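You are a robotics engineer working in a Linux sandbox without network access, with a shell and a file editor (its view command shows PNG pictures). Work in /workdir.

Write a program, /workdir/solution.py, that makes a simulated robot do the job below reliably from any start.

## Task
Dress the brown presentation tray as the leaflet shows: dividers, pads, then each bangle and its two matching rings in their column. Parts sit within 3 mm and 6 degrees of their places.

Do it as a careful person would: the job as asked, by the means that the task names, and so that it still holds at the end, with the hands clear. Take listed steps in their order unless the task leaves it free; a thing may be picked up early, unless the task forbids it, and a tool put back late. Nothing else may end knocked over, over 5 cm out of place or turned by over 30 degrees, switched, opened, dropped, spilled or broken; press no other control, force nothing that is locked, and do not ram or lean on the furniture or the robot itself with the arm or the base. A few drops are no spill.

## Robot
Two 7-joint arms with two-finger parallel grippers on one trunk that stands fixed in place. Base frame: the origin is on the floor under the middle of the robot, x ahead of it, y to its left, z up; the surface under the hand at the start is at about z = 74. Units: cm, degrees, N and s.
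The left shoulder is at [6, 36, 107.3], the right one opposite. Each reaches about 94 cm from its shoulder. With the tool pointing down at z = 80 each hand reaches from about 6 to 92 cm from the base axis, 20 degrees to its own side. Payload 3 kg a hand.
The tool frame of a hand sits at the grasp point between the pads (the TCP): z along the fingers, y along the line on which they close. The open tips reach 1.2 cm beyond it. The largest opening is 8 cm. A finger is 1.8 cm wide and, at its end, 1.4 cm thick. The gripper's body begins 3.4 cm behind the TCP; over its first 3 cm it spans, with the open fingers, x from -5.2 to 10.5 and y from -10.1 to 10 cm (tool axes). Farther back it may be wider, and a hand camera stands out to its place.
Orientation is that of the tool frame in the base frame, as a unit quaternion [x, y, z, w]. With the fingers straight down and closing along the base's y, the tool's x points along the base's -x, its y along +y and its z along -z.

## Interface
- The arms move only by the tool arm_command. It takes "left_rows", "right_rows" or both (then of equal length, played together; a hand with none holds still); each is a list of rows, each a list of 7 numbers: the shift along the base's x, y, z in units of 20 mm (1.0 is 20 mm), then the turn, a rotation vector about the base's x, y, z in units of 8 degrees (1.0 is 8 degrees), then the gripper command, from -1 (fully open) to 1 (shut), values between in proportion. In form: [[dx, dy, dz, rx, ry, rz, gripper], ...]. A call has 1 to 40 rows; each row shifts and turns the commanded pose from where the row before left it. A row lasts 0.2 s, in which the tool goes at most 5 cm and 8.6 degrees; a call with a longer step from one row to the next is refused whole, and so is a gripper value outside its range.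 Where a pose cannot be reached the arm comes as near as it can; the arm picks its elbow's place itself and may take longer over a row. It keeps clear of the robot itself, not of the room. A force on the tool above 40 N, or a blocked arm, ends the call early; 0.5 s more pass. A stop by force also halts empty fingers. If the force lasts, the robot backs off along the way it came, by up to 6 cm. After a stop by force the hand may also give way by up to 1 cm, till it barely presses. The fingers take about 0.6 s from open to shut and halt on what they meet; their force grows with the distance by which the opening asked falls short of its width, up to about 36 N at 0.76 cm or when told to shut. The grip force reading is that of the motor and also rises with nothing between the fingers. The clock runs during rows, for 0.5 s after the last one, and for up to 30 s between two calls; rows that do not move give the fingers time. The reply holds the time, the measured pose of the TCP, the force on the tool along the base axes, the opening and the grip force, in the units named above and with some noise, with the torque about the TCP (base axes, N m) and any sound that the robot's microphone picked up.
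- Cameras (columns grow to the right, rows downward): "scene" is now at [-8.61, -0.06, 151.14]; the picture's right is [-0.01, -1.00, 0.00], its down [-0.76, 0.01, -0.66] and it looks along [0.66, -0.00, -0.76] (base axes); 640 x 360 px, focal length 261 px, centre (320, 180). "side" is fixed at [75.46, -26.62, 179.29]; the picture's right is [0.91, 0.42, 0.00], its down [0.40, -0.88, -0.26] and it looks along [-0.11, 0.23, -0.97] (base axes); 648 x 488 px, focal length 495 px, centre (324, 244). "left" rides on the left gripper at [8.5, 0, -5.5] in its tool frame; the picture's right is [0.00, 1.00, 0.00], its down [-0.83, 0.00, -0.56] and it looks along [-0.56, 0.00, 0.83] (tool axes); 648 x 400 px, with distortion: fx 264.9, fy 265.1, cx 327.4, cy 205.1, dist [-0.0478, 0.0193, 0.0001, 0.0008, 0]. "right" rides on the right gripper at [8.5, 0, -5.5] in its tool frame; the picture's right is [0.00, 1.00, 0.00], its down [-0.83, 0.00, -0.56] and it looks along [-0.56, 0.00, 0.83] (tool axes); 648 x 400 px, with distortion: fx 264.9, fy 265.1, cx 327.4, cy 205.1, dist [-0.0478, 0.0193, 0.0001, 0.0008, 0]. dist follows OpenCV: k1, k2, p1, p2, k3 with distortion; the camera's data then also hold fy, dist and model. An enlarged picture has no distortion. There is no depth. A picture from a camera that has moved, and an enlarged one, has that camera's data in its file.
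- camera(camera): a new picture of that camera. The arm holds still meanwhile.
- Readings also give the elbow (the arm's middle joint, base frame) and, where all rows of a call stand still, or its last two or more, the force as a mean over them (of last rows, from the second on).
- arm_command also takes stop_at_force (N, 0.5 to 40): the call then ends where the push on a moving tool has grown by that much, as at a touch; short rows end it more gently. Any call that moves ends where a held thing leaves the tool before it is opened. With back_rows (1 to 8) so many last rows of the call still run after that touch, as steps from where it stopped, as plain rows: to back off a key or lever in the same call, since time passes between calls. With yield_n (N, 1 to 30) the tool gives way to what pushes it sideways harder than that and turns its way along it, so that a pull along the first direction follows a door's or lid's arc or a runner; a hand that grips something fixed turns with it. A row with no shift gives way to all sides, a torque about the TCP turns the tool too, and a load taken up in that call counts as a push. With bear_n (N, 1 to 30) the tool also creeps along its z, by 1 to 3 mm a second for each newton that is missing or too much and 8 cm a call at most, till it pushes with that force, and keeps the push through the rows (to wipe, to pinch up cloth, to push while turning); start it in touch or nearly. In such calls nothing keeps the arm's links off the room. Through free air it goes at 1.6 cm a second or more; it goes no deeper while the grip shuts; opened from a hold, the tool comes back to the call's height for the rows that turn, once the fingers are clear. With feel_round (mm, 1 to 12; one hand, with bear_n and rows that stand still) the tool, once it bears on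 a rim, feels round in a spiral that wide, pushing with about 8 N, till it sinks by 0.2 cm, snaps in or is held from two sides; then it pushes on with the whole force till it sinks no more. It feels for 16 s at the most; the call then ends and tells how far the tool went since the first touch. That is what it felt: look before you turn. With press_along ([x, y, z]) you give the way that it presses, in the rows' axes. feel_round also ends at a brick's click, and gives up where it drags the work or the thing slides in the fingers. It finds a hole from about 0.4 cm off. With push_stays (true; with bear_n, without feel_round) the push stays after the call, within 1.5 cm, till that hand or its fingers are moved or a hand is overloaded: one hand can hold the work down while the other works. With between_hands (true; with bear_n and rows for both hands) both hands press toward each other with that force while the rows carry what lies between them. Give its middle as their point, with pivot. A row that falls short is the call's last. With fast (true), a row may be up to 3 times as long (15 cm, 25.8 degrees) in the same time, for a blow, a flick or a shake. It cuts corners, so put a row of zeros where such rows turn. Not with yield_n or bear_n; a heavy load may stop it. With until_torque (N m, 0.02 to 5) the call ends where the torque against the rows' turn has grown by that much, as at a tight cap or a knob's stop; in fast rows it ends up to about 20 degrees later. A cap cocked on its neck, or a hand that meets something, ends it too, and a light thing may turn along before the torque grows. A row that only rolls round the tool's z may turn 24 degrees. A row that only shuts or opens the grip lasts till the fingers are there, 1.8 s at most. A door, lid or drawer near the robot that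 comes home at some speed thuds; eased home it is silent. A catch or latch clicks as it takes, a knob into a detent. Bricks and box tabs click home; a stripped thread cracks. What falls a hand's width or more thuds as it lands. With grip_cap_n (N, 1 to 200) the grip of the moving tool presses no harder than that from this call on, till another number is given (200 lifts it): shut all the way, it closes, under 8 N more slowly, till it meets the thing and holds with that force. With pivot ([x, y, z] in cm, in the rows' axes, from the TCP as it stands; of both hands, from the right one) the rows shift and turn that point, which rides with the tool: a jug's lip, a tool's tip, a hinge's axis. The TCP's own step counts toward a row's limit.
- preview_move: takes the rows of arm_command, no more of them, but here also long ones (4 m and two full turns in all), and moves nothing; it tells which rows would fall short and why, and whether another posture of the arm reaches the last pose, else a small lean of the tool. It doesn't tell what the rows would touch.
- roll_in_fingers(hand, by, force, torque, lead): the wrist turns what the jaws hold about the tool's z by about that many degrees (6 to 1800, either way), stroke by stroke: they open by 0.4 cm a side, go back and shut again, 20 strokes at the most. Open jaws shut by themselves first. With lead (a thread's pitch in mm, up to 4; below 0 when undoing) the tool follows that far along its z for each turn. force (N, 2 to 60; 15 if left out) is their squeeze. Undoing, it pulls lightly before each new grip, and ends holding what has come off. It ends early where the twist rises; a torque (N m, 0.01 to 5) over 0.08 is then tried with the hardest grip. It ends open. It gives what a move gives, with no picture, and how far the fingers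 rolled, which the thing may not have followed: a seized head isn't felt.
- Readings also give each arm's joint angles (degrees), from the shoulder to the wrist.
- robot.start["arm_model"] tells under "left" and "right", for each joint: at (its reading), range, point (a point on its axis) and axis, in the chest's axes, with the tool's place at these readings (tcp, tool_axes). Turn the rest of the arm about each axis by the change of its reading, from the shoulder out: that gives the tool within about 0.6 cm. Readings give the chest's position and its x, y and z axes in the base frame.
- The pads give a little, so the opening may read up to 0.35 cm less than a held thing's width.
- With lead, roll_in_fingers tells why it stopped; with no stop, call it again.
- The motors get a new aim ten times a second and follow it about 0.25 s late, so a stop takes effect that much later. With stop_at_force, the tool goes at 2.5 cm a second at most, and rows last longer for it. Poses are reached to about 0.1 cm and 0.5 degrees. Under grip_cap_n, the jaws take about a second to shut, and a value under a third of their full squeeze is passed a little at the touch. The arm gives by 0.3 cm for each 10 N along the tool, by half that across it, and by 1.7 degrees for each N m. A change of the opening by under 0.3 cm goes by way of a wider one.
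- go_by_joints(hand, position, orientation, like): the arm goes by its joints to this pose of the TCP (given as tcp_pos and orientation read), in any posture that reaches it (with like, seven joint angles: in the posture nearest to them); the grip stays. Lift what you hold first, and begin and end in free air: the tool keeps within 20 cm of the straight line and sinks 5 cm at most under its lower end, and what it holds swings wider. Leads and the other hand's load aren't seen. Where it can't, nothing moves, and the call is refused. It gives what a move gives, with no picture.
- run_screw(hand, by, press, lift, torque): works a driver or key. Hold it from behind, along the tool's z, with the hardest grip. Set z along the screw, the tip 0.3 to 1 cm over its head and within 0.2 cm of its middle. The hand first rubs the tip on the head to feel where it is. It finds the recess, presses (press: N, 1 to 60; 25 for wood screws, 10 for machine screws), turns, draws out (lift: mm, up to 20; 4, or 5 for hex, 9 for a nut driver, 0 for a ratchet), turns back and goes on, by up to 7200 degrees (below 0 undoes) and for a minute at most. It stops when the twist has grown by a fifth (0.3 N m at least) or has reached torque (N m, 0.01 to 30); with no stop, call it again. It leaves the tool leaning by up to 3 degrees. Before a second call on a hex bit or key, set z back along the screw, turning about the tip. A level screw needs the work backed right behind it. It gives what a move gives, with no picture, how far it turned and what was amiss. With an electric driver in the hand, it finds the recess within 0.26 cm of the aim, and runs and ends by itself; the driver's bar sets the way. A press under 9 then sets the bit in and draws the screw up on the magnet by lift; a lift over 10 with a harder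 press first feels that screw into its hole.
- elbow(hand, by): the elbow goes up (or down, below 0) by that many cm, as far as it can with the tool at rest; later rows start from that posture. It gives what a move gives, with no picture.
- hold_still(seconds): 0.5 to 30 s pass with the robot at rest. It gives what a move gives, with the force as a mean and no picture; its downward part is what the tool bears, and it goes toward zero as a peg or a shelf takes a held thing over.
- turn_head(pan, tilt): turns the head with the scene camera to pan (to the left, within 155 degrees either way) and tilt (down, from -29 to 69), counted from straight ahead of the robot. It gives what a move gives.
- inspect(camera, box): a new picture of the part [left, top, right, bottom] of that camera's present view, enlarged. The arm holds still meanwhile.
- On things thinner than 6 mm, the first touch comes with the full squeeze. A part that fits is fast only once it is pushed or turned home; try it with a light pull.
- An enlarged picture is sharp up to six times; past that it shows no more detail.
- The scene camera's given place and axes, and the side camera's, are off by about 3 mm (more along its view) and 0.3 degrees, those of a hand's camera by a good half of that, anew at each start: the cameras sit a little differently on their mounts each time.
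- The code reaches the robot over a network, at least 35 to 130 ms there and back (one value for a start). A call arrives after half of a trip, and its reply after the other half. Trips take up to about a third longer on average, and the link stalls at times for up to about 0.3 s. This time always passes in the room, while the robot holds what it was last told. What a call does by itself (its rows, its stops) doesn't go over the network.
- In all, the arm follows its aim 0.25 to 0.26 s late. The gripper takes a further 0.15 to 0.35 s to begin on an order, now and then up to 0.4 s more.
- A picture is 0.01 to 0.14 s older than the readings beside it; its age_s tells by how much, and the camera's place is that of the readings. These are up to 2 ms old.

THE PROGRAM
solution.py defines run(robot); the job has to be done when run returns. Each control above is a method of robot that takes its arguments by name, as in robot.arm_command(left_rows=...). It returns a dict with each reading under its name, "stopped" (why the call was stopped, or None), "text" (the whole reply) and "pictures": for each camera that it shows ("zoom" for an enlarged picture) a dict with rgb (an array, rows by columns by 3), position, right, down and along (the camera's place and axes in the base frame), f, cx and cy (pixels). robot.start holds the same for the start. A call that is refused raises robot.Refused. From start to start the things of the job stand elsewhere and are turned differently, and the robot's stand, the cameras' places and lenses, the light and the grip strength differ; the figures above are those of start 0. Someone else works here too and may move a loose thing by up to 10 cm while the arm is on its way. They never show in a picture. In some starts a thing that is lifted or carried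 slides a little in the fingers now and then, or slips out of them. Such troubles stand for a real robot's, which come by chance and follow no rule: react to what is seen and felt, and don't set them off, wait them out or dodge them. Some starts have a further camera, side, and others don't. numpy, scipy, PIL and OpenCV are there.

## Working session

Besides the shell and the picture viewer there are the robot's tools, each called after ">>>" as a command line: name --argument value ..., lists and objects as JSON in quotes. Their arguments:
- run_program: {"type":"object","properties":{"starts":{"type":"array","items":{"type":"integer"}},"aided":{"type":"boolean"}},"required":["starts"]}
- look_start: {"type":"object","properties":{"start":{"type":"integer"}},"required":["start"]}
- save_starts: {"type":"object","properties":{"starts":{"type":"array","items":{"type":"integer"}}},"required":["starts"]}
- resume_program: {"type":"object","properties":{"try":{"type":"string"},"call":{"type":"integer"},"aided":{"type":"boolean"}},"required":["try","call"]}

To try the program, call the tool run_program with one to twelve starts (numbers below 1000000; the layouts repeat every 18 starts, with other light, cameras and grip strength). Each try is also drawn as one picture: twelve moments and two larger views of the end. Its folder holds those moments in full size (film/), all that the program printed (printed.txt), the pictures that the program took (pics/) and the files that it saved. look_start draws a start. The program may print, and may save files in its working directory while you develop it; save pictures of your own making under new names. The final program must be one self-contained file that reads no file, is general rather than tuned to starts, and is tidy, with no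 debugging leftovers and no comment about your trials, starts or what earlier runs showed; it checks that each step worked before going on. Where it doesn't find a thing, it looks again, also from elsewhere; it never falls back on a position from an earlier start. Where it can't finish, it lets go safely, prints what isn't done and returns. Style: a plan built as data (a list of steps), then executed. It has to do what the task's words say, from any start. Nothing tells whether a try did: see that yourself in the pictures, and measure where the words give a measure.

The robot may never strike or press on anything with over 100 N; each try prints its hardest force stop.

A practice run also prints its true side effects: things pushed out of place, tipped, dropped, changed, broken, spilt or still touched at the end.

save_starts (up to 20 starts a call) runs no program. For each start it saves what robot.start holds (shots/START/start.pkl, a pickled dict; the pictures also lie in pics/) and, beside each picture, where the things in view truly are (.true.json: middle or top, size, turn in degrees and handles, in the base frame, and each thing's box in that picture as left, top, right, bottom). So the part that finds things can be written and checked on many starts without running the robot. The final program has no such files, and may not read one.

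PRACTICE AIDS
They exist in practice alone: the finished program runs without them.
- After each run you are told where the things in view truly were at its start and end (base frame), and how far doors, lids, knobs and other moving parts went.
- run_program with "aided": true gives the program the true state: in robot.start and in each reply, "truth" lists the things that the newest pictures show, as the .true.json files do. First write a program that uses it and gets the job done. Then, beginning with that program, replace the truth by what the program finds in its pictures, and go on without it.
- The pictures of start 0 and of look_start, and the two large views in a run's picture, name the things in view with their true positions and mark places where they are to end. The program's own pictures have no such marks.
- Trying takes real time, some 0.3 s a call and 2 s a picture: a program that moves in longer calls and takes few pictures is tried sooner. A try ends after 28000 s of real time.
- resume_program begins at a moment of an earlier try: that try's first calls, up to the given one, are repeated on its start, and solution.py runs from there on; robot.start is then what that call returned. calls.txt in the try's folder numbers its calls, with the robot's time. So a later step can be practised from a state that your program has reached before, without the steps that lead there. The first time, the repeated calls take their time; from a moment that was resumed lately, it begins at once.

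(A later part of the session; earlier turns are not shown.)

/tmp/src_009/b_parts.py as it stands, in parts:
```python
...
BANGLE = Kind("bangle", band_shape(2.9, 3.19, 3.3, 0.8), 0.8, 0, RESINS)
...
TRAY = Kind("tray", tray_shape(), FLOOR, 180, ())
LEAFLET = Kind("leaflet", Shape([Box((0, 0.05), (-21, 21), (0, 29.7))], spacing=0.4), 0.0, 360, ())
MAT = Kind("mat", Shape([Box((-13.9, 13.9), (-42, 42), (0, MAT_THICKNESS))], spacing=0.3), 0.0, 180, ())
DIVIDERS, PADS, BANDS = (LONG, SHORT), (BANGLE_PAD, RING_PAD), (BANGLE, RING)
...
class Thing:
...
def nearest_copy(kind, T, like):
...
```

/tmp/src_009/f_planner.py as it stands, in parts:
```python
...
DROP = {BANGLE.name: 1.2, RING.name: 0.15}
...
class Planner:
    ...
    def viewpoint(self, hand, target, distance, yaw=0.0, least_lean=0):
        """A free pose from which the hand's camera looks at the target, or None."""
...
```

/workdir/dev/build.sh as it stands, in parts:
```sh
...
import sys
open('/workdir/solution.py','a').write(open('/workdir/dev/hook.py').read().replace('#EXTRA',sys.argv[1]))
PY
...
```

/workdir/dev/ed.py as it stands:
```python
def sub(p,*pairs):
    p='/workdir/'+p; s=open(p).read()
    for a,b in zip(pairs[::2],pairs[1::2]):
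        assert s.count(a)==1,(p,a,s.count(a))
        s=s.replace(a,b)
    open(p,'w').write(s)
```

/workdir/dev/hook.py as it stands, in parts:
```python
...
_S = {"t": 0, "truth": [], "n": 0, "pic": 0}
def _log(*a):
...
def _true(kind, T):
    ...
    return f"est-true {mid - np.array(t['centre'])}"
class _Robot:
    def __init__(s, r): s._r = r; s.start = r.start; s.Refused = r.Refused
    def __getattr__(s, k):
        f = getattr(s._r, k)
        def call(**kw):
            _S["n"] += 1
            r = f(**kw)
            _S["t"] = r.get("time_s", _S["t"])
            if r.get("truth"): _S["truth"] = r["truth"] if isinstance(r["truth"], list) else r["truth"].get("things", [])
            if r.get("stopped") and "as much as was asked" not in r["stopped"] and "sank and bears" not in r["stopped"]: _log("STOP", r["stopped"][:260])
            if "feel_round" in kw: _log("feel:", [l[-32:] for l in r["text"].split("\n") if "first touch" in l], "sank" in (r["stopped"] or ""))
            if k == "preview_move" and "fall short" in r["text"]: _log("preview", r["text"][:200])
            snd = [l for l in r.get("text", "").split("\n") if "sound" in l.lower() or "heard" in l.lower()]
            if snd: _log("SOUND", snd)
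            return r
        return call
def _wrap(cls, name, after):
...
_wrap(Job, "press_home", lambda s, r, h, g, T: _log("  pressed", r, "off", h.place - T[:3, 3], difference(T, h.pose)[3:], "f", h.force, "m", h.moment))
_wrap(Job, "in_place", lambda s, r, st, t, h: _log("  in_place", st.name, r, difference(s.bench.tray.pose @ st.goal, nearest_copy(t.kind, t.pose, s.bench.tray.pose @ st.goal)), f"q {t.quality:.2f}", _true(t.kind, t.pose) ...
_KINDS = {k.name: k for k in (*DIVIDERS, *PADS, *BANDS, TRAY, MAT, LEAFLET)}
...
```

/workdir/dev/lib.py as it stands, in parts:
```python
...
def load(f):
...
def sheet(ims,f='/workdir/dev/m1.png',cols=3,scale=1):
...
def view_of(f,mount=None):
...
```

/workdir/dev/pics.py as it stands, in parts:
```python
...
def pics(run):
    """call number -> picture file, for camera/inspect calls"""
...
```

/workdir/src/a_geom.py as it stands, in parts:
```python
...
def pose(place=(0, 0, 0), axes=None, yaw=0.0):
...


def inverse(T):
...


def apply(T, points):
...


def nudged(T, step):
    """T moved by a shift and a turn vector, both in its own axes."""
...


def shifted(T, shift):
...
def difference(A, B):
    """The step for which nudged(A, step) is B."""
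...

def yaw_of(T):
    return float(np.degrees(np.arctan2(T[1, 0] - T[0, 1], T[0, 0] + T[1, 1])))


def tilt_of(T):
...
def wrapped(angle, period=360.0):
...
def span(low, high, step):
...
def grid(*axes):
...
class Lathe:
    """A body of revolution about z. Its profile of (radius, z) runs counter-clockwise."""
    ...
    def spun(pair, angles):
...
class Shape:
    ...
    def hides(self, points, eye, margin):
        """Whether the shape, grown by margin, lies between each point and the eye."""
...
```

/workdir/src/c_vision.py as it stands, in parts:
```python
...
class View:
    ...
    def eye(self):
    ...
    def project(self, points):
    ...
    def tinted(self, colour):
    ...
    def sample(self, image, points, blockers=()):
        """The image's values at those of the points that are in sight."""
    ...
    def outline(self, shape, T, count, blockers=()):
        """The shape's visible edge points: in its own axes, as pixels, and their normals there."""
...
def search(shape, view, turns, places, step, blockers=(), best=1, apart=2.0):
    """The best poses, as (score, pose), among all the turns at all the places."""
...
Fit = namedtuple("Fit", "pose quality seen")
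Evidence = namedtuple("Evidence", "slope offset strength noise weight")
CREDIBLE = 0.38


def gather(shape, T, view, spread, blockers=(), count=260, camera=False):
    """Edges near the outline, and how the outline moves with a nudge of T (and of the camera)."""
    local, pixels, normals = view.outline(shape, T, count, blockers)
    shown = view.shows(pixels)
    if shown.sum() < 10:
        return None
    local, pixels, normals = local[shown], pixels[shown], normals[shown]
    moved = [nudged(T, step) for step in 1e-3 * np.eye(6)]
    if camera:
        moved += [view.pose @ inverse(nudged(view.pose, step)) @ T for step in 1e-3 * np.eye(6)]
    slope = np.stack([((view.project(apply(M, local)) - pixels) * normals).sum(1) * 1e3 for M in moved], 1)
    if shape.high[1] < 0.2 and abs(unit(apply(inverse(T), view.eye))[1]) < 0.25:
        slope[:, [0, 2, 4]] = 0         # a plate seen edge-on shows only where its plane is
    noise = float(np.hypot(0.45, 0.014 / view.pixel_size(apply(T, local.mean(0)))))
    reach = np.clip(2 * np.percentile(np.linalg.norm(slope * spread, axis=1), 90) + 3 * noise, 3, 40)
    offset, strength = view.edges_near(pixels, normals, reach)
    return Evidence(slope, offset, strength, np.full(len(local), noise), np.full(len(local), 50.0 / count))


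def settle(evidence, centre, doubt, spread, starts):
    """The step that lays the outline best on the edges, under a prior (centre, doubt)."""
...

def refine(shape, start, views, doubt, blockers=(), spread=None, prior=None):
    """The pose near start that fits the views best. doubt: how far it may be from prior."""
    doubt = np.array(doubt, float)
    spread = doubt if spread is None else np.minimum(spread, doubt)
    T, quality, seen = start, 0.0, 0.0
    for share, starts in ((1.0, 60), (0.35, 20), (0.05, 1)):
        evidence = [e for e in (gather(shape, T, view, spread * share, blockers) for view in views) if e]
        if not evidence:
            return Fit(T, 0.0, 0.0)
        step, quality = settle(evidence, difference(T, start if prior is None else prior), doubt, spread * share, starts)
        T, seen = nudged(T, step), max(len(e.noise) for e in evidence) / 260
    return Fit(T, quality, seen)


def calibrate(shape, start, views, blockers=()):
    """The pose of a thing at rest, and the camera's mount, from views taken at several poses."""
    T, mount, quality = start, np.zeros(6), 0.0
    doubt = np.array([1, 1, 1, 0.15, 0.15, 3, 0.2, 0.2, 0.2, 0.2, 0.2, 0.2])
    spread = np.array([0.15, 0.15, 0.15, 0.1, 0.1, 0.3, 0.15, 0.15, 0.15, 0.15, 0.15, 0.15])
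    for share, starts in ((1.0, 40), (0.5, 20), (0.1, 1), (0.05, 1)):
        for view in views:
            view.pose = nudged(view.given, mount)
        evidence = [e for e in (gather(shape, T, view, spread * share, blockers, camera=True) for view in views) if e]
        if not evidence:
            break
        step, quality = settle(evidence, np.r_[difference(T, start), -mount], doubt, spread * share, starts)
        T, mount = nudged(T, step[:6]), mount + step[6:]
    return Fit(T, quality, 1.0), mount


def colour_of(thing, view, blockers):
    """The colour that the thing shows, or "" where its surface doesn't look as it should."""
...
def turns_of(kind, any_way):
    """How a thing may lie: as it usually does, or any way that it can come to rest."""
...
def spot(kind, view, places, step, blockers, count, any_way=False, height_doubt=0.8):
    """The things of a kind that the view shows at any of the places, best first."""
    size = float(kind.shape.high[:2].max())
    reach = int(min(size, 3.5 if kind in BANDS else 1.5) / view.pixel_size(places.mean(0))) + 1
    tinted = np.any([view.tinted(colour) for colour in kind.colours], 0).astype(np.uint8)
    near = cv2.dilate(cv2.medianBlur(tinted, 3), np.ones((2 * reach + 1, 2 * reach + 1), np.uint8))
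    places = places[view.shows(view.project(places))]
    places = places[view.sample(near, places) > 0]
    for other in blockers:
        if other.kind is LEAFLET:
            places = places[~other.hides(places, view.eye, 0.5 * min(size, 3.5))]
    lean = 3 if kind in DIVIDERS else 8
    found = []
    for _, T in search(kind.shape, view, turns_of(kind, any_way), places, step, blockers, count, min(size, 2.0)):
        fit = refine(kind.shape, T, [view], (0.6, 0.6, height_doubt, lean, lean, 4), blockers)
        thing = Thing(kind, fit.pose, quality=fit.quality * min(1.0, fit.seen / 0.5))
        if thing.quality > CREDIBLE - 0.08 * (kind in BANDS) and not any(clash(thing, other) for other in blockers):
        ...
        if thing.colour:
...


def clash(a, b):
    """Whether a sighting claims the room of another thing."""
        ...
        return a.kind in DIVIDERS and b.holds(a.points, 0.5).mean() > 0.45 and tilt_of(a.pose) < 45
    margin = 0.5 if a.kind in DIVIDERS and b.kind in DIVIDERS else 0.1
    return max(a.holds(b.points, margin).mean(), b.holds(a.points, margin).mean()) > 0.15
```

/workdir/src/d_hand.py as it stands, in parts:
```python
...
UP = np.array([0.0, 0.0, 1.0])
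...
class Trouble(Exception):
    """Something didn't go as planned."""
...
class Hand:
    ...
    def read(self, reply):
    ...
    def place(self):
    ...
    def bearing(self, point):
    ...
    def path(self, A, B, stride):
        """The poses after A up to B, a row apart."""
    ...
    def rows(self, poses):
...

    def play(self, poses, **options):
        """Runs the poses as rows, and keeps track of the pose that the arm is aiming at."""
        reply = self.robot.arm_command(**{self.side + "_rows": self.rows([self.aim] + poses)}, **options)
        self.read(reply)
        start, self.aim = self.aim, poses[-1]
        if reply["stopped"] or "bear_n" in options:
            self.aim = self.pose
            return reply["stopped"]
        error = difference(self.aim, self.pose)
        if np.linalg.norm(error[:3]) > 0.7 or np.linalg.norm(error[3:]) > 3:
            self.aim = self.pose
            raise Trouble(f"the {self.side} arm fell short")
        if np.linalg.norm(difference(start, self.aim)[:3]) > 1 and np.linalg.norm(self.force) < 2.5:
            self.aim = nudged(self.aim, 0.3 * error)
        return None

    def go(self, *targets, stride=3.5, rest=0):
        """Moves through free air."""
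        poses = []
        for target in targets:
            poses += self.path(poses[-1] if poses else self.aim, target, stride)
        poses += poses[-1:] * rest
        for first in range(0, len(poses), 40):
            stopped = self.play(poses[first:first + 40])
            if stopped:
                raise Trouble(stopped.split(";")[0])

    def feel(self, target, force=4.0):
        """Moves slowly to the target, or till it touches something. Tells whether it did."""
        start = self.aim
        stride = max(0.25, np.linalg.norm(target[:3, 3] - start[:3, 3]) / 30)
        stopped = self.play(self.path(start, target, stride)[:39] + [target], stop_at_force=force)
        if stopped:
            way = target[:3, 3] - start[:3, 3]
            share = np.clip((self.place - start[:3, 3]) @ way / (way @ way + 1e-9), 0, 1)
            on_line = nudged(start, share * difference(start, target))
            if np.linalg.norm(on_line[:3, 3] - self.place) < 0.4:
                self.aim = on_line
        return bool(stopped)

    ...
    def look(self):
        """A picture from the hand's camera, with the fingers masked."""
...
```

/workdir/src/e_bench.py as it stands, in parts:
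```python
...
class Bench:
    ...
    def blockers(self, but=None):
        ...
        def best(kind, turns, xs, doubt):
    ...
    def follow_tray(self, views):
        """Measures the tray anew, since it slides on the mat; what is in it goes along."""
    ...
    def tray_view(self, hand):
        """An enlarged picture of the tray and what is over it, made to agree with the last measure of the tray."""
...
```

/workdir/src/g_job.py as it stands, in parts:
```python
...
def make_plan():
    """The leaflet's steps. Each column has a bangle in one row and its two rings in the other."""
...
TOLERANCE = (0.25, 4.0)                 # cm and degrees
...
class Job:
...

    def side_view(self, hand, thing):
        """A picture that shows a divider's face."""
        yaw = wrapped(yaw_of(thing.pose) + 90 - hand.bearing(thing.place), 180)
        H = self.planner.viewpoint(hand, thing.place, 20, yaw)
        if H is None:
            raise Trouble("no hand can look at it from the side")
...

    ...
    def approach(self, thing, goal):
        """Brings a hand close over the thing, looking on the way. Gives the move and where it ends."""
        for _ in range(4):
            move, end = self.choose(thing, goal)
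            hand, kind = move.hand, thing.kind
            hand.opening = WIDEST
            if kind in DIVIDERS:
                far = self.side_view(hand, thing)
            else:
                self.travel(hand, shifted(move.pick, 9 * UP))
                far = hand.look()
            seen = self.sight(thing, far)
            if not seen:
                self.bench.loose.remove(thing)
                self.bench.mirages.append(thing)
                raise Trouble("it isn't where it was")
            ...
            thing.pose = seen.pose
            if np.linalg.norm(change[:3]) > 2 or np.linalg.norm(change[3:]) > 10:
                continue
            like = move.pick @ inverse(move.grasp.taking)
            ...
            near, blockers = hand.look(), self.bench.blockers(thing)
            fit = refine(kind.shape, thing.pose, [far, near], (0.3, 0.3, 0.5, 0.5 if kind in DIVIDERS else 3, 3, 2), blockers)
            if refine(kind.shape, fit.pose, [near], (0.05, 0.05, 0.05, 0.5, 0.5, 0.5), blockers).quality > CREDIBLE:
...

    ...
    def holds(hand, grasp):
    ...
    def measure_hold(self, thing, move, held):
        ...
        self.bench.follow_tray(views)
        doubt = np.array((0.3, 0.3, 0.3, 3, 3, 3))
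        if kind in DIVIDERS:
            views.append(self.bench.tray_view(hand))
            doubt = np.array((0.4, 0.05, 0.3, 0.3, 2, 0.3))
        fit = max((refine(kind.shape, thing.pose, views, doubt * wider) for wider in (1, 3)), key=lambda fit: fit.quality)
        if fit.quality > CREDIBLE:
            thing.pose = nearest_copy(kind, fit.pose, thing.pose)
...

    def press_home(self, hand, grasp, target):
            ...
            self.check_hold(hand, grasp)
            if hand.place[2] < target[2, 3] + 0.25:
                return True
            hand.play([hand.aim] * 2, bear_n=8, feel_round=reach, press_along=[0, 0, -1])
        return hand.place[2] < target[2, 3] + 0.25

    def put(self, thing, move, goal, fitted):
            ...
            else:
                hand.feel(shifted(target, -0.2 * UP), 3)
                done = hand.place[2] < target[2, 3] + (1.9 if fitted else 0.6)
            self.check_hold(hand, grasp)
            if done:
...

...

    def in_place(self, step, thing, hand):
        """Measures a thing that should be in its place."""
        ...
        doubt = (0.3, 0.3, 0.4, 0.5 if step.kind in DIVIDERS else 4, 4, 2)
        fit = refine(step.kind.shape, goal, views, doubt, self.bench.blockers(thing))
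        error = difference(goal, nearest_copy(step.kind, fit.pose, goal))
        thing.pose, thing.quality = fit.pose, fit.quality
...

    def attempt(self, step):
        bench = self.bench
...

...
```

View /workdir/dev/m1.png

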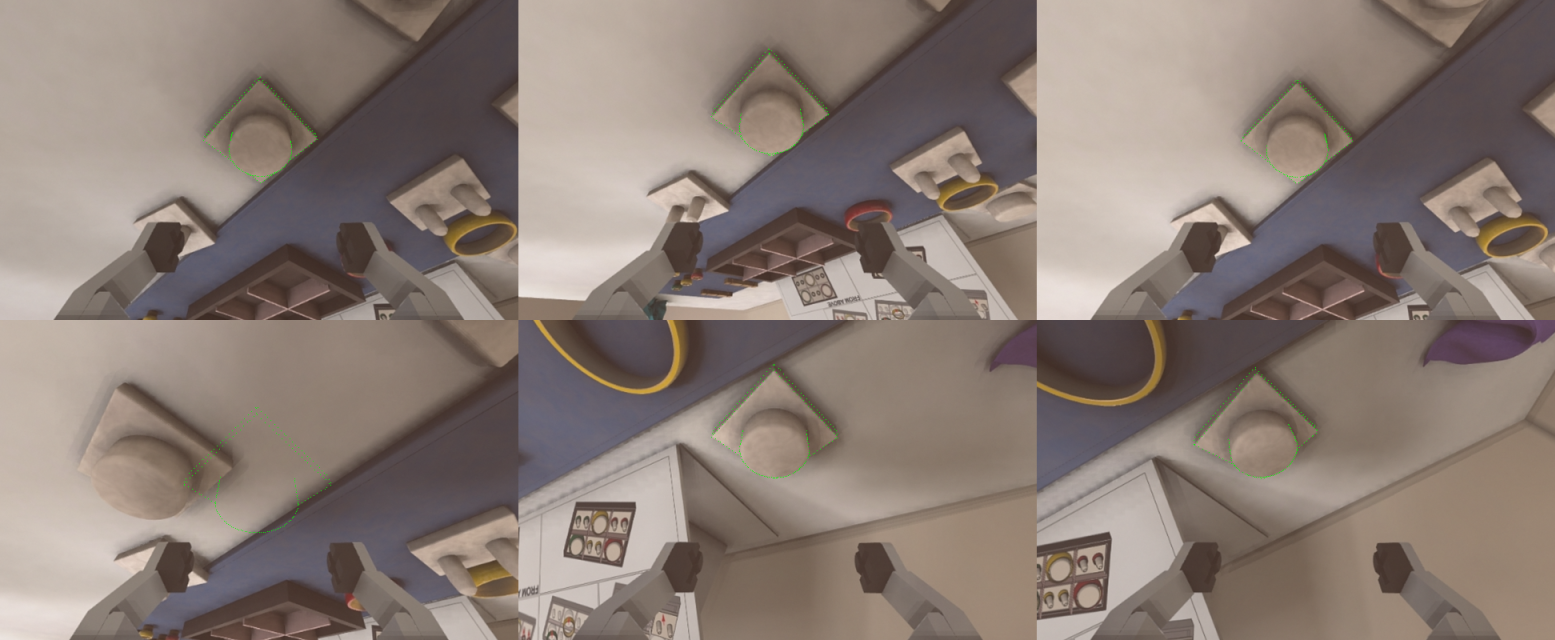

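```bash
cd /workdir/dev; python - <<'E'
from ed import sub
sub('src/c_vision.py',
'''def gather(shape, T, view, spread, blockers=(), count=260, camera=False):
    """Edges near the outline, and how the outline moves with a nudge of T (and of the camera)."""
    local, pixels, normals = view.outline(shape, T, count, blockers)
''','''def gather(shape, T, frame, view, spread, blockers):
    """Edges near the outline, and how the outline moves with a nudge of a frame in T (and of the camera)."""
    local, pixels, normals = view.outline(shape, T, OUTLINE_POINTS, blockers)
''',
'''    moved = [nudged(T, step) for step in 1e-3 * np.eye(6)]
    if camera:
''','''    moved = [nudged(T @ frame, step) @ inverse(frame) for step in 1e-3 * np.eye(6)]
    if len(spread) > 6:
''',
'50.0 / count','50.0 / OUTLINE_POINTS',
'CREDIBLE = 0.38\n','CREDIBLE, OUTLINE_POINTS = 0.38, 260\n',
'''def refine(shape, start, views, doubt, blockers=(), spread=None, prior=None):
    """The pose near start that fits the views best. doubt: how far it may be from prior."""
    doubt = np.array(doubt, float)
    spread = doubt if spread is None else np.minimum(spread, doubt)
    T, quality, seen = start, 0.0, 0.0
''','''def refine(shape, start, views, doubt, blockers=(), frame=np.eye(4)):
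    """The pose that fits the views best. doubt: how far it may be from start, along and about the frame's axes."""
    doubt = np.array(doubt, float)
    T, quality, seen = start, 0.0, 0.0
''',
'''(gather(shape, T, view, spread * share, blockers) for view in views) if e]
        if not evidence:
            return Fit(T, 0.0, 0.0)
        step, quality = settle(evidence, difference(T, start if prior is None else prior), doubt, spread * share, starts)
        T, seen = nudged(T, step), max(len(e.noise) for e in evidence) / 260
    return Fit(T, quality, seen)


def calibrate(shape, start, views, blockers=()):''','''(gather(shape, T, frame, view, doubt * share, blockers) for view in views) if e]
        if not evidence:
            return Fit(T, 0.0, 0.0)
        step, quality = settle(evidence, difference(T @ frame, start @ frame), doubt, doubt * share, starts)
        T, seen = nudged(T @ frame, step) @ inverse(frame), max(len(e.noise) for e in evidence) / OUTLINE_POINTS
    return Fit(T, quality, seen)


def refine_at_rest(shape, start, views, doubt, blockers, level_height_doubt=None):
    """The same for a thing that lies level, unless leaning fits clearly better."""
    if tilt_of(start) > 15:
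        return refine(shape, start, views, doubt, blockers)
    tight = (*doubt[:2], level_height_doubt or doubt[2], 0.4, 0.4, doubt[5])
    level = refine(shape, pose(start[:3, 3], yaw=yaw_of(start)), views, tight, blockers)
    if not 0.15 < level.quality < 0.72:
        return level
    leaning = max((refine(shape, T, views, doubt, blockers) for T in (start, level.pose)), key=lambda fit: fit.quality)
    return leaning if leaning.quality > level.quality + 0.05 else level


def calibrate(shape, start, views):''',
'gather(shape, T, view, spread * share, blockers, camera=True)','gather(shape, T, np.eye(4), view, spread * share, ())',
'fit = refine(kind.shape, T, [view], (0.6, 0.6, height_doubt','fit = refine_at_rest(kind.shape, T, [view], (0.6, 0.6, height_doubt')
sub('src/g_job.py',
'fit = refine(kind.shape, thing.pose, [far, near],','fit = refine_at_rest(kind.shape, thing.pose, [far, near],',
'''        doubt = np.array((0.3, 0.3, 0.3, 3, 3, 3))
        if kind in DIVIDERS:
            views.append(self.bench.tray_view(hand))
            doubt = np.array((0.4, 0.05, 0.3, 0.3, 2, 0.3))
        fit = max((refine(kind.shape, thing.pose, views, doubt * wider) for wider in (1, 3)), key=lambda fit: fit.quality)
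''','''        if kind in DIVIDERS:
            views.append(self.bench.tray_view(hand))
        roll, spin = (0.3, 0.3) if kind in DIVIDERS else (2.5, 1) if kind in BANDS else (0.5, 2)
        fit, slid = (refine(kind.shape, thing.pose, views, (0.15 * k, 0.06, 0.15 * k, roll, 1.5 * k, spin * k ** 0.5), (), inverse(held))
                     for k in (1, 4))
        fit = slid if slid.quality > fit.quality + 0.04 else fit
''',
'''        fit = refine(step.kind.shape, goal, views, doubt, self.bench.blockers(thing))
''','''        fit = refine_at_rest(step.kind.shape, goal, views, doubt, self.bench.blockers(thing), 0.05)
''')
E
cat > t15.py <<'E'
from lib import *
import re,sys
# replay sightings and in_place checks of a run
def state(run,n):
    fs=sorted(glob.glob(f'/workdir/runs/{run}/state_*.pkl'),key=lambda f:int(f.split('_')[-1][:-4]))
    return pickle.load(open([f for f in fs if int(f.split('_')[-1][:-4])<n][-1],'rb'))
K={k.name:k for k in (*DIVIDERS,*PADS,*BANDS,TRAY,MAT,LEAFLET)}
def dec(v):
    if isinstance(v,tuple) and len(v) and isinstance(v[0],str) and v[0]=='THING': return Thing(K[v[1]],*v[2:])
    if isinstance(v,list): return [dec(x) for x in v]
    if isinstance(v,dict): return {k:dec(x) for k,x in v.items()}
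    return v
def job_at(run,n):
    st=state(run,n); j=Job.__new__(Job); b=j.bench=Bench.__new__(Bench); vars(b).update(dec(st['bench'])); b.plan=make_plan()
    j.mounts={h['side']:h['mount'] for h in st['hands']}; return j
def view_at(run,n,j):
    f=pics(run)[n]; side=os.path.basename(f)[:-4].split('_')[1]
    return view_of(f,j.mounts.get(side,j.bench.mount))
if __name__=='__main__':
  plan={s.name:s for s in make_plan()}
  for run in sys.argv[1:]:
    for l in open(f'/workdir/runs/{run}/log.txt'):
        m=re.match(r'\[(\d+) \d+s\]   in_place (.*) (True|False) (\[.*?\]) q (\S+) est-true (\[.*\])',l)
        if m and 'divider' not in m[2]:
            n=int(m[1]); j=job_at(run,n); v=view_at(run,n,j); st=plan[m[2]]; b=j.bench
            old=np.array(m[4][1:-1].split(),float); et=np.array(m[6][1:-1].split(),float)
            b.follow_tray([v]); goal=b.tray.pose@st.goal
            f=refine_at_rest(st.kind.shape,goal,[v],(.3,.3,.4,4,4,2),[b.tray,*b.placed.values()],.05)
            e=difference(goal,nearest_copy(st.kind,f.pose,goal))
            print(run[-1],m[2].ljust(17),old,m[5],'->',e,round(f.quality,2),' est-true',(et+e[:3]-old[:3]))
E
python t15.py 012_start0 012_start2 012_start5
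```

```text
0 left bangle pad   [ 0.04  0.03 -0.04  0.17 -0.06  0.03] 0.95 -> [ 0.02  0.03 -0.02  0.02 -0.02  0.45] 0.92  est-true [-0.04  0.07  0.06]
0 middle bangle pad [-0.02  0.03 -0.09  1.69 -0.57  0.2 ] 0.82 -> [ 0.    0.02 -0.04  0.12 -0.02  0.78] 0.82  est-true [-0.14 -0.03  0.03]
0 right bangle pad  [-0.01  0.   -0.05  0.17  0.68 -0.02] 0.93 -> [-0.01  0.01 -0.03  0.    0.05  0.5 ] 0.91  est-true [-0.08  0.03  0.04]
0 left ring pad     [-0.06 -0.16 -0.1  -0.44  1.05  0.78] 0.62 -> [-0.06 -0.19 -0.11 -0.69  1.06  0.66] 0.64  est-true [-0.11 -0.06 -0.05]
0 middle ring pad   [ 0.07  0.04 -0.05  0.83  0.02  0.18] 0.43 -> [ 0.07  0.09 -0.    0.2   0.01  0.03] 0.4  est-true [-0.13  0.11  0.09]
0 right ring pad    [ 0.16 -0.05 -0.04  0.42 -1.26 -1.14] 0.55 -> [ 0.14 -0.06 -0.03  0.01 -0.48 -1.12] 0.53  est-true [-0.1   0.04  0.04]
0 red bangle        [-0.25  0.17 -0.12 -1.3  -1.44 -0.  ] 0.70 -> [-0.26  0.17 -0.12 -1.35 -1.45  0.  ] 0.71  est-true [-0.11 -0.05 -0.07]
2 left bangle pad   [ 0.01  0.01 -0.15  2.4  -2.51 -0.03] 0.81 -> [ 0.01  0.02 -0.14  2.47 -2.58 -0.  ] 0.81  est-true [-0.07 -0.02 -0.11]
2 middle bangle pad [ 0.07 -0.03 -0.1  -0.05  0.61 -0.06] 0.93 -> [ 0.06 -0.   -0.05 -0.04  0.11  0.03] 0.89  est-true [ 0.06  0.13 -0.03]
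2 right bangle pad  [ 0.07 -0.11 -0.1   0.23  0.28  0.05] 0.96 -> [ 0.05 -0.08 -0.05  0.04  0.04 -0.11] 0.93  est-true [ 0.07  0.1  -0.  ]
2 left ring pad     [ 0.14 -0.05 -0.07 -0.52 -1.31  0.36] 0.74 -> [ 0.11  0.03 -0.04  0.08 -0.48  0.46] 0.71  est-true [ 0.04  0.11 -0.01]
2 middle ring pad   [ 0.02  0.02 -0.05 -0.16 -0.35  0.68] 0.60 -> [ 0.01  0.05 -0.01 -0.13 -0.09  0.63] 0.62  est-true [0.03 0.16 0.02]
2 right ring pad    [ 0.1   0.08 -0.09  0.31 -0.95  0.04] 0.71 -> [ 0.09  0.08 -0.05 -0.09 -0.4   0.18] 0.7  est-true [ 0.03  0.07 -0.02]
2 red bangle        [ 0.19  0.02 -0.18 -0.54  0.01  0.  ] 0.69 -> [ 0.14  0.06 -0.07  0.04  0.32  0.  ] 0.65  est-true [ 0.09  0.08 -0.08]
5 left bangle pad   [ 0.02  0.01 -0.04  0.19 -0.14 -0.02] 0.97 -> [ 0.    0.01 -0.03  0.06 -0.03 -1.3 ] 0.89  est-true [-0.08 -0.07  0.12]
5 middle bangle pad [ 0.04 -0.01 -0.06  0.42  0.63  0.04] 0.95 -> [ 0.04 -0.01 -0.04  0.02  0.07  0.19] 0.94  est-true [-0.08 -0.07  0.09]
5 right bangle pad  [ 0.01 -0.03 -0.04  0.08  0.46  0.02] 0.94 -> [ 0.01 -0.02 -0.02  0.01  0.04  0.04] 0.93  est-true [-0.08 -0.08  0.09]
5 left ring pad     [ 0.12 -0.04  0.01 -0.9  -1.74 -0.66] 0.63 -> [ 0.08  0.02 -0.04  0.14 -0.59 -0.76] 0.6  est-true [-0.06 -0.    0.12]
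5 middle ring pad   [ 0.1   0.12 -0.03  0.02 -0.76  0.28] 0.63 -> [ 0.09  0.15 -0.02  0.01 -0.28  0.17] 0.62  est-true [-0.1  -0.09  0.1 ]
5 right ring pad    [ 0.15  0.05 -0.03  0.76 -1.39 -0.07] 0.75 -> [ 0.13 -0.07 -0.11 -0.04 -0.76  0.11] 0.76  est-true [-0.09 -0.18  0.03]
5 red bangle        [ 0.01 -0.08 -0.15 -0.39  0.53 -0.  ] 0.64 -> [-0.02 -0.06 -0.08  0.08  0.28 -0.  ] 0.61  est-true [ 0.04 -0.06  0.  ]
5 yellow bangle     [-0.17 -0.02  0.09  1.    0.1  -0.  ] 0.76 -> [-0.14 -0.07  0.01  0.18 -0.04  0.  ] 0.82  est-true [-0.04 -0.09  0.1 ]
5 green bangle      [-0.02 -0.06 -0.26 -0.79  1.98  0.  ] 0.62 -> [-0.02 -0.07 -0.27 -1.01  2.06  0.  ] 0.63  est-true [ 0.03 -0.11 -0.17]
```

```bash
cd /workdir/dev; cat > t16.py <<'E'
from t15 import *
plan={s.name:s for s in make_plan()}
ims=[]
for run,n,name in (('012_start0',166,'left ring pad'),('012_start0',182,'middle ring pad'),('012_start2',139,'left bangle pad'),('012_start0',214,'red bangle'),('012_start5',243,'green bangle'),('012_start2',235,'red bangle')):
    j=job_at(run,n); v=view_at(run,n,j); st=plan[name]; b=j.bench; b.follow_tray([v]); goal=b.tray.pose@st.goal
    f=refine(st.kind.shape,goal,[v],(.3,.3,.03,.2,.2,2),[b.tray,*b.placed.values()])
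    print(name,difference(goal,f.pose),f.quality)
    c=np.round(v.project(goal[:3,3]+[0,0,.5])).astype(int); half=100; z=2.5
    x0=int(np.clip(c[0]-half,0,v.width-2*half)); y0=int(np.clip(c[1]-half,0,v.height-2*half))
    im=cv2.resize(v.rgb[y0:y0+2*half,x0:x0+2*half],None,fx=z,fy=z,interpolation=cv2.INTER_CUBIC)
    for q in v.outline(st.kind.shape,f.pose,130,[b.tray,*b.placed.values()])[1]: cv2.circle(im,tuple(np.round((q-[x0,y0]+.5)*z-.5).astype(int)),1,(0,255,0),-1)
    ims.append(im)
sheet(ims)
E
python t16.py
```

```text
left ring pad [-0.02 -0.06 -0.01 -0.01  0.04  0.91] 0.5744742391538874
middle ring pad [0.07 0.09 0.   0.07 0.01 0.09] 0.3770309661133549
left bangle pad [ 0.08  0.08 -0.01  0.01 -0.01  0.11] 0.6704854098841763
red bangle [-0.19  0.19 -0.03  0.05 -0.13  0.03] 0.5837526435228599
green bangle [-0.04  0.   -0.03  0.04 -0.01 -0.  ] 0.515213738481347
red bangle [ 0.12  0.07 -0.04  0.07  0.15 -0.04] 0.6284512236439892
```

View /workdir/dev/m1.png

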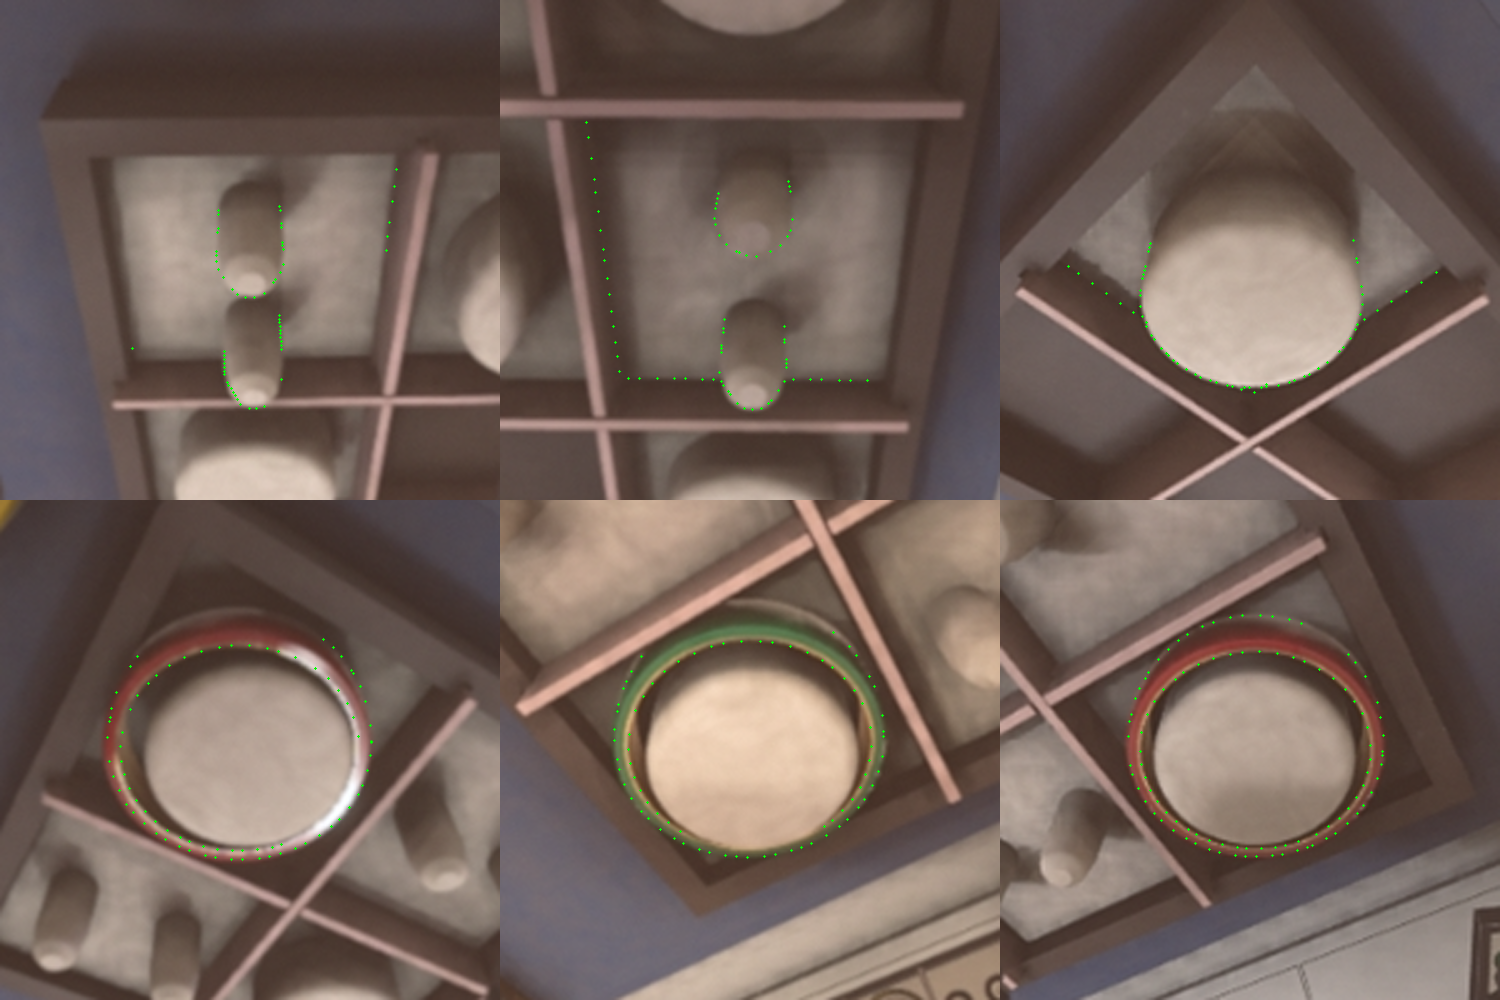

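```bash
cd /workdir/dev; cat > t17.py <<'E'
from t15 import *
for run,n,col in (('012_start0',217,'red'),('012_start5',247,'green')):
    j=job_at(run,n); v=view_at(run,n,j); b=j.bench
    th=[t for t in b.loose if t.kind is BANGLE and t.colour==col][0]; bl=b.blockers(th)
    places=th.place+grid(span(-2,2,.3),span(-2,2,.3),[0])
    for sc,T in search(BANGLE.shape,v,turns_of(BANGLE,False),places,.3,bl,2):
        f=refine_at_rest(BANGLE.shape,T,[v],(.6,.6,.8,8,8,4),bl); t=Thing(BANGLE,f.pose)
        print(round(sc,2),f.pose[:3,3]-th.place,f.quality,f.seen,[o.kind.name for o in bl if clash(t,o)],colour_of(t,v,bl))
        skin=BANGLE.shape.skin; r=np.hypot(*skin[:,:2].T); pts=apply(t.pose,skin[r>3]); pts=pts[~t.hides(pts,v.eye,-.03)]
        x=v.sample(v.tones,pts,bl); print(len(x),np.percentile(x,[10,50,90],axis=0).T, v.sample(v.tinted(col),pts,bl).mean(), v.sample(v.tinted(col),apply(t.pose, Lathe.spun((4, 0), np.arange(0, 6.2, 0.2))),[t]).sum())
E
python t17.py
```

```text
0.58 [-0.02 -0.12 -0.31] 0.6997679507862422 0.4115384615384615 ['bangle pad'] red
215 [[0.26 0.47 0.55]
 [0.05 0.07 0.1 ]
 [4.03 4.2  4.38]] 0.8325581395348837 6
0.19 [ 0.02 -0.49 -0.59] 0.6651711845122835 0.11538461538461539 ['bangle pad'] red
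200 [[0.3  0.46 0.57]
 [0.05 0.1  0.15]
 [4.14 4.34 4.55]] 0.9 1
0.57 [ 0.04  0.1  -0.08] 0.6445248217043987 0.5807692307692308 ['bangle pad'] green
270 [[-0.21 -0.05  0.03]
 [ 0.07  0.17  0.23]
 [ 4.47  4.63  4.78]] 0.45555555555555555 0
0.18 [ 0.04  1.6  -1.33] 0.0 0.0 ['bangle pad'] Traceback (most recent call last):
  File "/workdir/dev/t17.py", line 10, in <module>
    x=v.sample(v.tones,pts,bl); print(len(x),np.percentile(x,[10,50,90],axis=0).T, v.sample(v.tinted(col),pts,bl).mean(), v.sample(v.tinted(col),apply(t.pose, Lathe.spun((4, 0), np.arange(0, 6.2, 0.2))),[t]).sum())
                                             ~~~~~~~~~~~~~^^^^^^^^^^^^^^^^^^^^^
    return _quantile_unchecked(
        a, q, axis, out, overwrite_input, method, keepdims, weights)
    return _ureduce(a,
                    func=_quantile_ureduce_func,
    ...<5 lines>...
                    overwrite_input=overwrite_input,
                    method=method)
    r = func(a, **kwargs)
    result = _quantile(arr,
                       quantiles=q,
    ...<2 lines>...
                       out=out,
                       weights=wgt)
    slices_having_nans = np.isnan(arr[-1, ...])
                                  ~~~^^^^^^^^^
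IndexError: index -1 is out of bounds for axis 0 with size 0
```

```bash
cd /workdir/dev; grep -n 'STEP .* bangle cpu\|near\|held' ../runs/012_start5/log.txt | sed -n '/STEP red/,$p' | cut -c1-170; cat > t18.py <<'E'
from t15 import *
ims=[]; run='012_start5'
P=pics(run)
for n,c in ((200,[69.3,24.5,75.8]),(216,[77.2,45.7,75.3]),(232,[48.9,43.2,75.8])):
    n=[k for k in P if k>=n][0]
    j=job_at(run,n); v=view_at(run,n,j)
    f=refine_at_rest(BANGLE.shape,pose(c),[v],(.3,.3,.3,12,12,1),[]); print(n,f.pose[:3,3]-c,tilt_of(f.pose),f.quality)
    c=np.round(v.project(f.pose[:3,3])).astype(int); half=100; z=2.5
    x0=int(np.clip(c[0]-half,0,v.width-2*half)); y0=int(np.clip(c[1]-half,0,v.height-2*half))
    im=cv2.resize(v.rgb[y0:y0+2*half,x0:x0+2*half],None,fx=z,fy=z,interpolation=cv2.INTER_CUBIC)
    for q in v.outline(BANGLE.shape,f.pose,100)[1]: cv2.circle(im,tuple(np.round((q-[x0,y0]+.5)*z-.5).astype(int)),1,(0,255,255),-1)
    ims.append(im)
sheet(ims)
E
python t18.py
```

```text
122:[195 374s] STEP red bangle cpu 59
125:[200 384s]   near [69.25 24.39 75.86] yaw -120.1 tilt 0.3 [0.67, 0.71] est-true [-0.05 -0.11  0.06]
129:[205 394s]   held [-0.05 -0.03  0.   -0.49 -1.2  -0.  ] w 6.52 [0.82, 0.64, 0.64] est-true [ 0.04 -0.06 -0.02]
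133:[211 403s] STEP yellow bangle cpu 66
136:[216 413s]   near [77.13 45.63 75.46] yaw -0.0 tilt 10.0 [0.77, 0.77] est-true [-0.07 -0.07  0.16]
140:[221 424s]   held [ 0.19 -0.13 -0.06 -0.16 -1.05 -0.  ] w 6.48 [0.79, 0.69, 0.7] est-true [-0.08 -0.18  0.03]
144:[227 433s] STEP green bangle cpu 71
147:[232 441s]   near [48.83 43.09 75.83] yaw -30.0 tilt 2.0 [0.59, 0.6] est-true [-0.07 -0.11  0.03]
151:[237 453s]   held [ 0.07 -0.04 -0.01 -2.69 -0.43  0.  ] w 6.5 [0.77, 0.62, 0.61] est-true [ 0.01 -0.02  0.09]
156:[243 461s] STEP green bangle cpu 75
161:[247 485s] STEP green bangle cpu 92
200 [-0.03 -0.09  0.08] 0.3419986627333636 0.7066804637749322
216 [-0.07 -0.05  0.17] 9.968322284729872 0.7644744482502807
232 [-0.04 -0.09  0.07] 0.5760943517639502 0.6277067363331036
```

View /workdir/dev/m1.png

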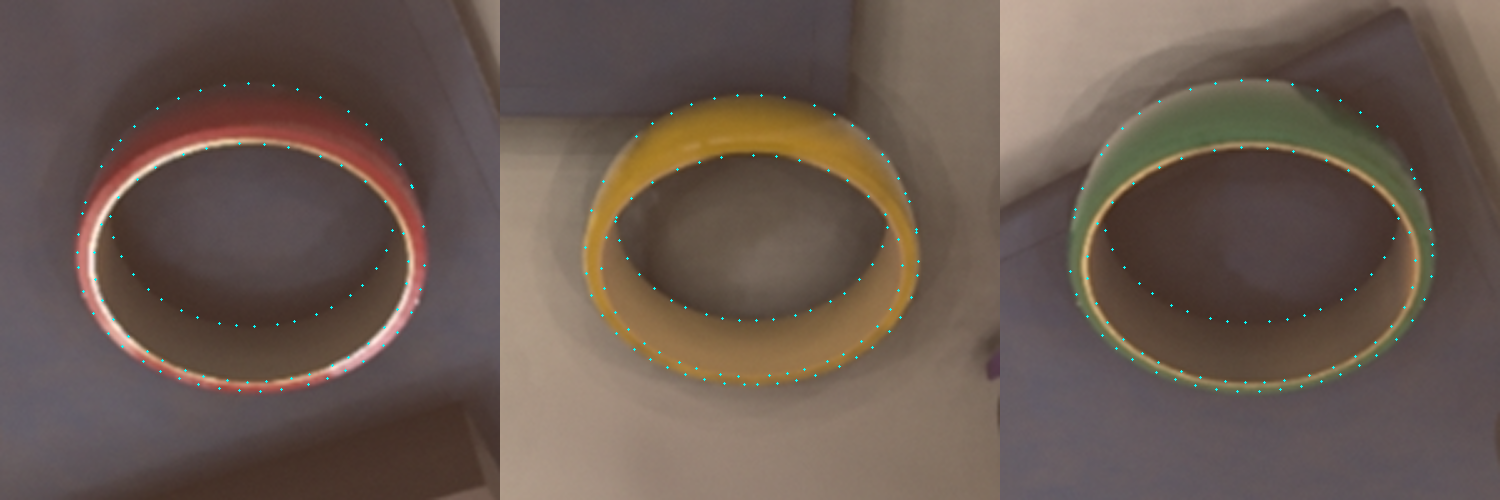

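```bash
cd /workdir/dev; python - <<'E'
from ed import sub
sub('src/c_vision.py',
'''    margin = 0.5 if a.kind in DIVIDERS and b.kind in DIVIDERS else 0.1
''','''    if a.kind in BANDS and b.kind in PADS or b.kind in BANDS and a.kind in PADS:
        band, pad = (a, b) if a.kind in BANDS else (b, a)
        return pad.holds(band.points, -0.35).mean() > 0.25
    margin = 0.5 if a.kind in DIVIDERS and b.kind in DIVIDERS else 0.1
''',
'def refine_at_rest(shape, start, views, doubt, blockers, level_height_doubt=None):','def refine_at_rest(shape, start, views, doubt, blockers):',
'''    tight = (*doubt[:2], level_height_doubt or doubt[2], 0.4, 0.4, doubt[5])
    level = refine(shape, pose(start[:3, 3], yaw=yaw_of(start)), views, tight, blockers)
''','''    level = refine(shape, pose(start[:3, 3], yaw=yaw_of(start)), views, (*doubt[:3], 0.4, 0.4, doubt[5]), blockers)
''')
s=open('/workdir/src/d_hand.py').read()
a=s.index('    def play('); b=s.index('    def feel(')
s=s[:a]+'''    def play(self, poses, **options):
        """Runs the poses as rows, and keeps track of the pose that the arm is aiming at. Tells what stopped it."""
        reply = self.robot.arm_command(**{self.side + "_rows": self.rows([self.aim] + poses)}, **options)
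        self.read(reply)
        start, self.aim = self.aim, poses[-1]
        error = difference(self.aim, self.pose)
        if reply["stopped"] or "bear_n" in options or not within(error, 0.7, 3):
            self.aim = self.pose
        elif np.linalg.norm(self.aim[:3, 3] - start[:3, 3]) > 1 and np.linalg.norm(self.force) < 2.5:
            self.aim = nudged(self.aim, 0.3 * error)
        return reply["stopped"]

    def go(self, *targets, stride=3.5, rest=0):
        """Moves through free air."""
        for waypoints in (targets, targets[-1:]):
            poses = []
            for target in waypoints:
                poses += self.path(poses[-1] if poses else self.aim, target, stride)
            poses += poses[-1:] * rest
            for first in range(0, len(poses), 40):
                stopped = self.play(poses[first:first + 40])
                if stopped:
                    raise Trouble(stopped.split(";")[0])
            error = difference(targets[-1], self.pose)
            if within(error, 0.7, 3):
                return
            if not within(error, 3, 12):
                break
        raise Trouble(f"the {self.side} arm fell short")

    def steady(self, target):
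        """Works the small error of a move out, as far as the joints' friction lets it."""
        for _ in range(5):
            error = (target[:3, 3] - self.place) * [1, 1, 0]
            if np.linalg.norm(error) < 0.06:
                return
            self.play([shifted(self.aim, 0.6 * error)] * 2)

'''+s[b:]
open('/workdir/src/d_hand.py','w').write(s)
sub('src/a_geom.py','''def yaw_of(T):''','''def within(step, distance, angle):
    return np.linalg.norm(step[:3]) < distance and np.linalg.norm(step[3:]) < angle


def yaw_of(T):''')
sub('src/g_job.py',
'''            if hand.place[2] < target[2, 3] + 0.25:
                return True
''','''            if hand.place[2] < target[2, 3] + 0.4:
                return True
''',
'''        return hand.place[2] < target[2, 3] + 0.25
''','''        return hand.place[2] < target[2, 3] + 0.4

    def lower(self, hand, target, gap):
        """Lowers a thing till it or the fingers touch, which has to be within gap of the target, and eases off."""
        hand.feel(shifted(target, -0.2 * UP), 3)
        if hand.place[2] > target[2, 3] + gap:
            return False
        clear = shifted(target, UP * (hand.place[2] + 0.2 - target[2, 3]))
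        hand.go(clear, rest=1)
        hand.steady(clear)
        return True
''',
'''                hand.feel(shifted(target, -0.2 * UP), 3)
                done = hand.place[2] < target[2, 3] + (1.9 if fitted else 0.6)
''','''                done = self.lower(hand, target, 0.7 + DROP.get(kind.name, 0) * fitted)
''',
'''            if np.linalg.norm(change[:3]) > 2 or np.linalg.norm(change[3:]) > 10:
''','''            if not within(change, 2, 10):
''',
'''        for _ in range(4):
            move, end = self.choose''','''        for _ in range(5):
            move, end = self.choose''')
s=open('/workdir/src/g_job.py').read()
a=s.index('    def in_place('); b=s.index('    def attempt(')
s=s[:a]+'''    def sits_right(self, step, thing, views):
        """Measures a thing that should be in its place: as if it lay there, and as if it might not."""
        goal, shape, blockers = self.bench.tray.pose @ step.goal, step.kind.shape, self.bench.blockers(thing)
        seated = refine(shape, goal, views, (0.2, 0.2, 0.03, 0.2, 0.2, 1.5), blockers)
        free = refine(shape, goal, views, (0.4, 0.4, 0.8, 0.5 if step.kind in DIVIDERS else 5, 5, 3), blockers)
        fit = free if free.quality > seated.quality + 0.17 else seated
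        thing.pose, thing.quality = nearest_copy(step.kind, fit.pose, goal), fit.quality
        return fit.quality > 0.3 and within(difference(goal, thing.pose), *TOLERANCE)

    def in_place(self, step, thing, hand):
        """Checks the thing that the hand has just let go of; if need be, also from the side."""
        views = [hand.look()]
        self.bench.follow_tray(views)
        if step.kind not in DIVIDERS and self.sits_right(step, thing, views):
            return True
        views.append(self.side_view(hand, thing.place, yaw_of(hand.pose) + 90))
        self.bench.follow_tray(views)
        return self.sits_right(step, thing, views)

'''+s[b:]
open('/workdir/src/g_job.py','w').write(s)
sub('src/g_job.py',
'''    def side_view(self, hand, thing):
        """A picture that shows a divider's face."""
        yaw = wrapped(yaw_of(thing.pose) + 90 - hand.bearing(thing.place), 180)
        H = self.planner.viewpoint(hand, thing.place, 20, yaw)
''','''    def side_view(self, hand, point, yaw):
        """A picture of the point that looks along the yaw, one way or the other."""
        H = self.planner.viewpoint(hand, point, 20, wrapped(yaw - hand.bearing(point), 180))
''',
'far = self.side_view(hand, thing)','far = self.side_view(hand, thing.place, yaw_of(thing.pose) + 90)',
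'''                bench.loose.remove(thing)
                bench.placed''','''                thing.pose = bench.tray.pose @ step.goal
                bench.loose.remove(thing)
                bench.placed''')
sub('dev/hook.py',
'''f"q {t.quality:.2f}", _true(t.kind, t.pose)))''','''f"q {t.quality:.2f}", _true_off(st)))
_wrap(Hand, "steady", lambda s, r, T: _log("    steady", s.place - T[:3, 3], "f", s.force))''',
'''class _Robot:''','''def _true_off(st):
    d = [t for t in _S["truth"] if "divider" in t["name"] and abs(t["centre"][2] - 76.75) < 0.12]
    L, Sh = [t for t in d if "long" in t["name"]], sorted([t for t in d if "short" in t["name"]], key=lambda t: t["centre"][1])
    if not L or len(Sh) < 2: return ""
    a, b = np.array(Sh[0]["centre"]), np.array(Sh[1]["centre"])
    T = pose([L[0]["centre"][0], (a[1] + b[1]) / 2, 75.5], yaw=np.mean([wrapped(t.get("turn", t.get("turn_deg", 0)), 90) for t in d]))
    mid = apply(T @ st.goal, (st.kind.shape.low + st.kind.shape.high) / 2)
    c = [np.array(t["centre"]) - mid for t in _S["truth"] if t["name"].endswith(st.kind.name)]
    return f"TRUE {min(c, key=np.linalg.norm)}" if c else ""
class _Robot:''')
E
python -c "
import json;print(json.load(open('/workdir/shots/0/pics/000_scene.true.json'))['things'][3])"
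```

```text
{'name': 'bangle pad', 'centre': [46.3, 19.7, 75.6], 'size': [7.1, 7.1, 3.2], 'yaw': -151.0, 'tilt': 0, 'foot_top_z': [74.0, 77.2], 'box': [251, 194, 276, 216]}
```

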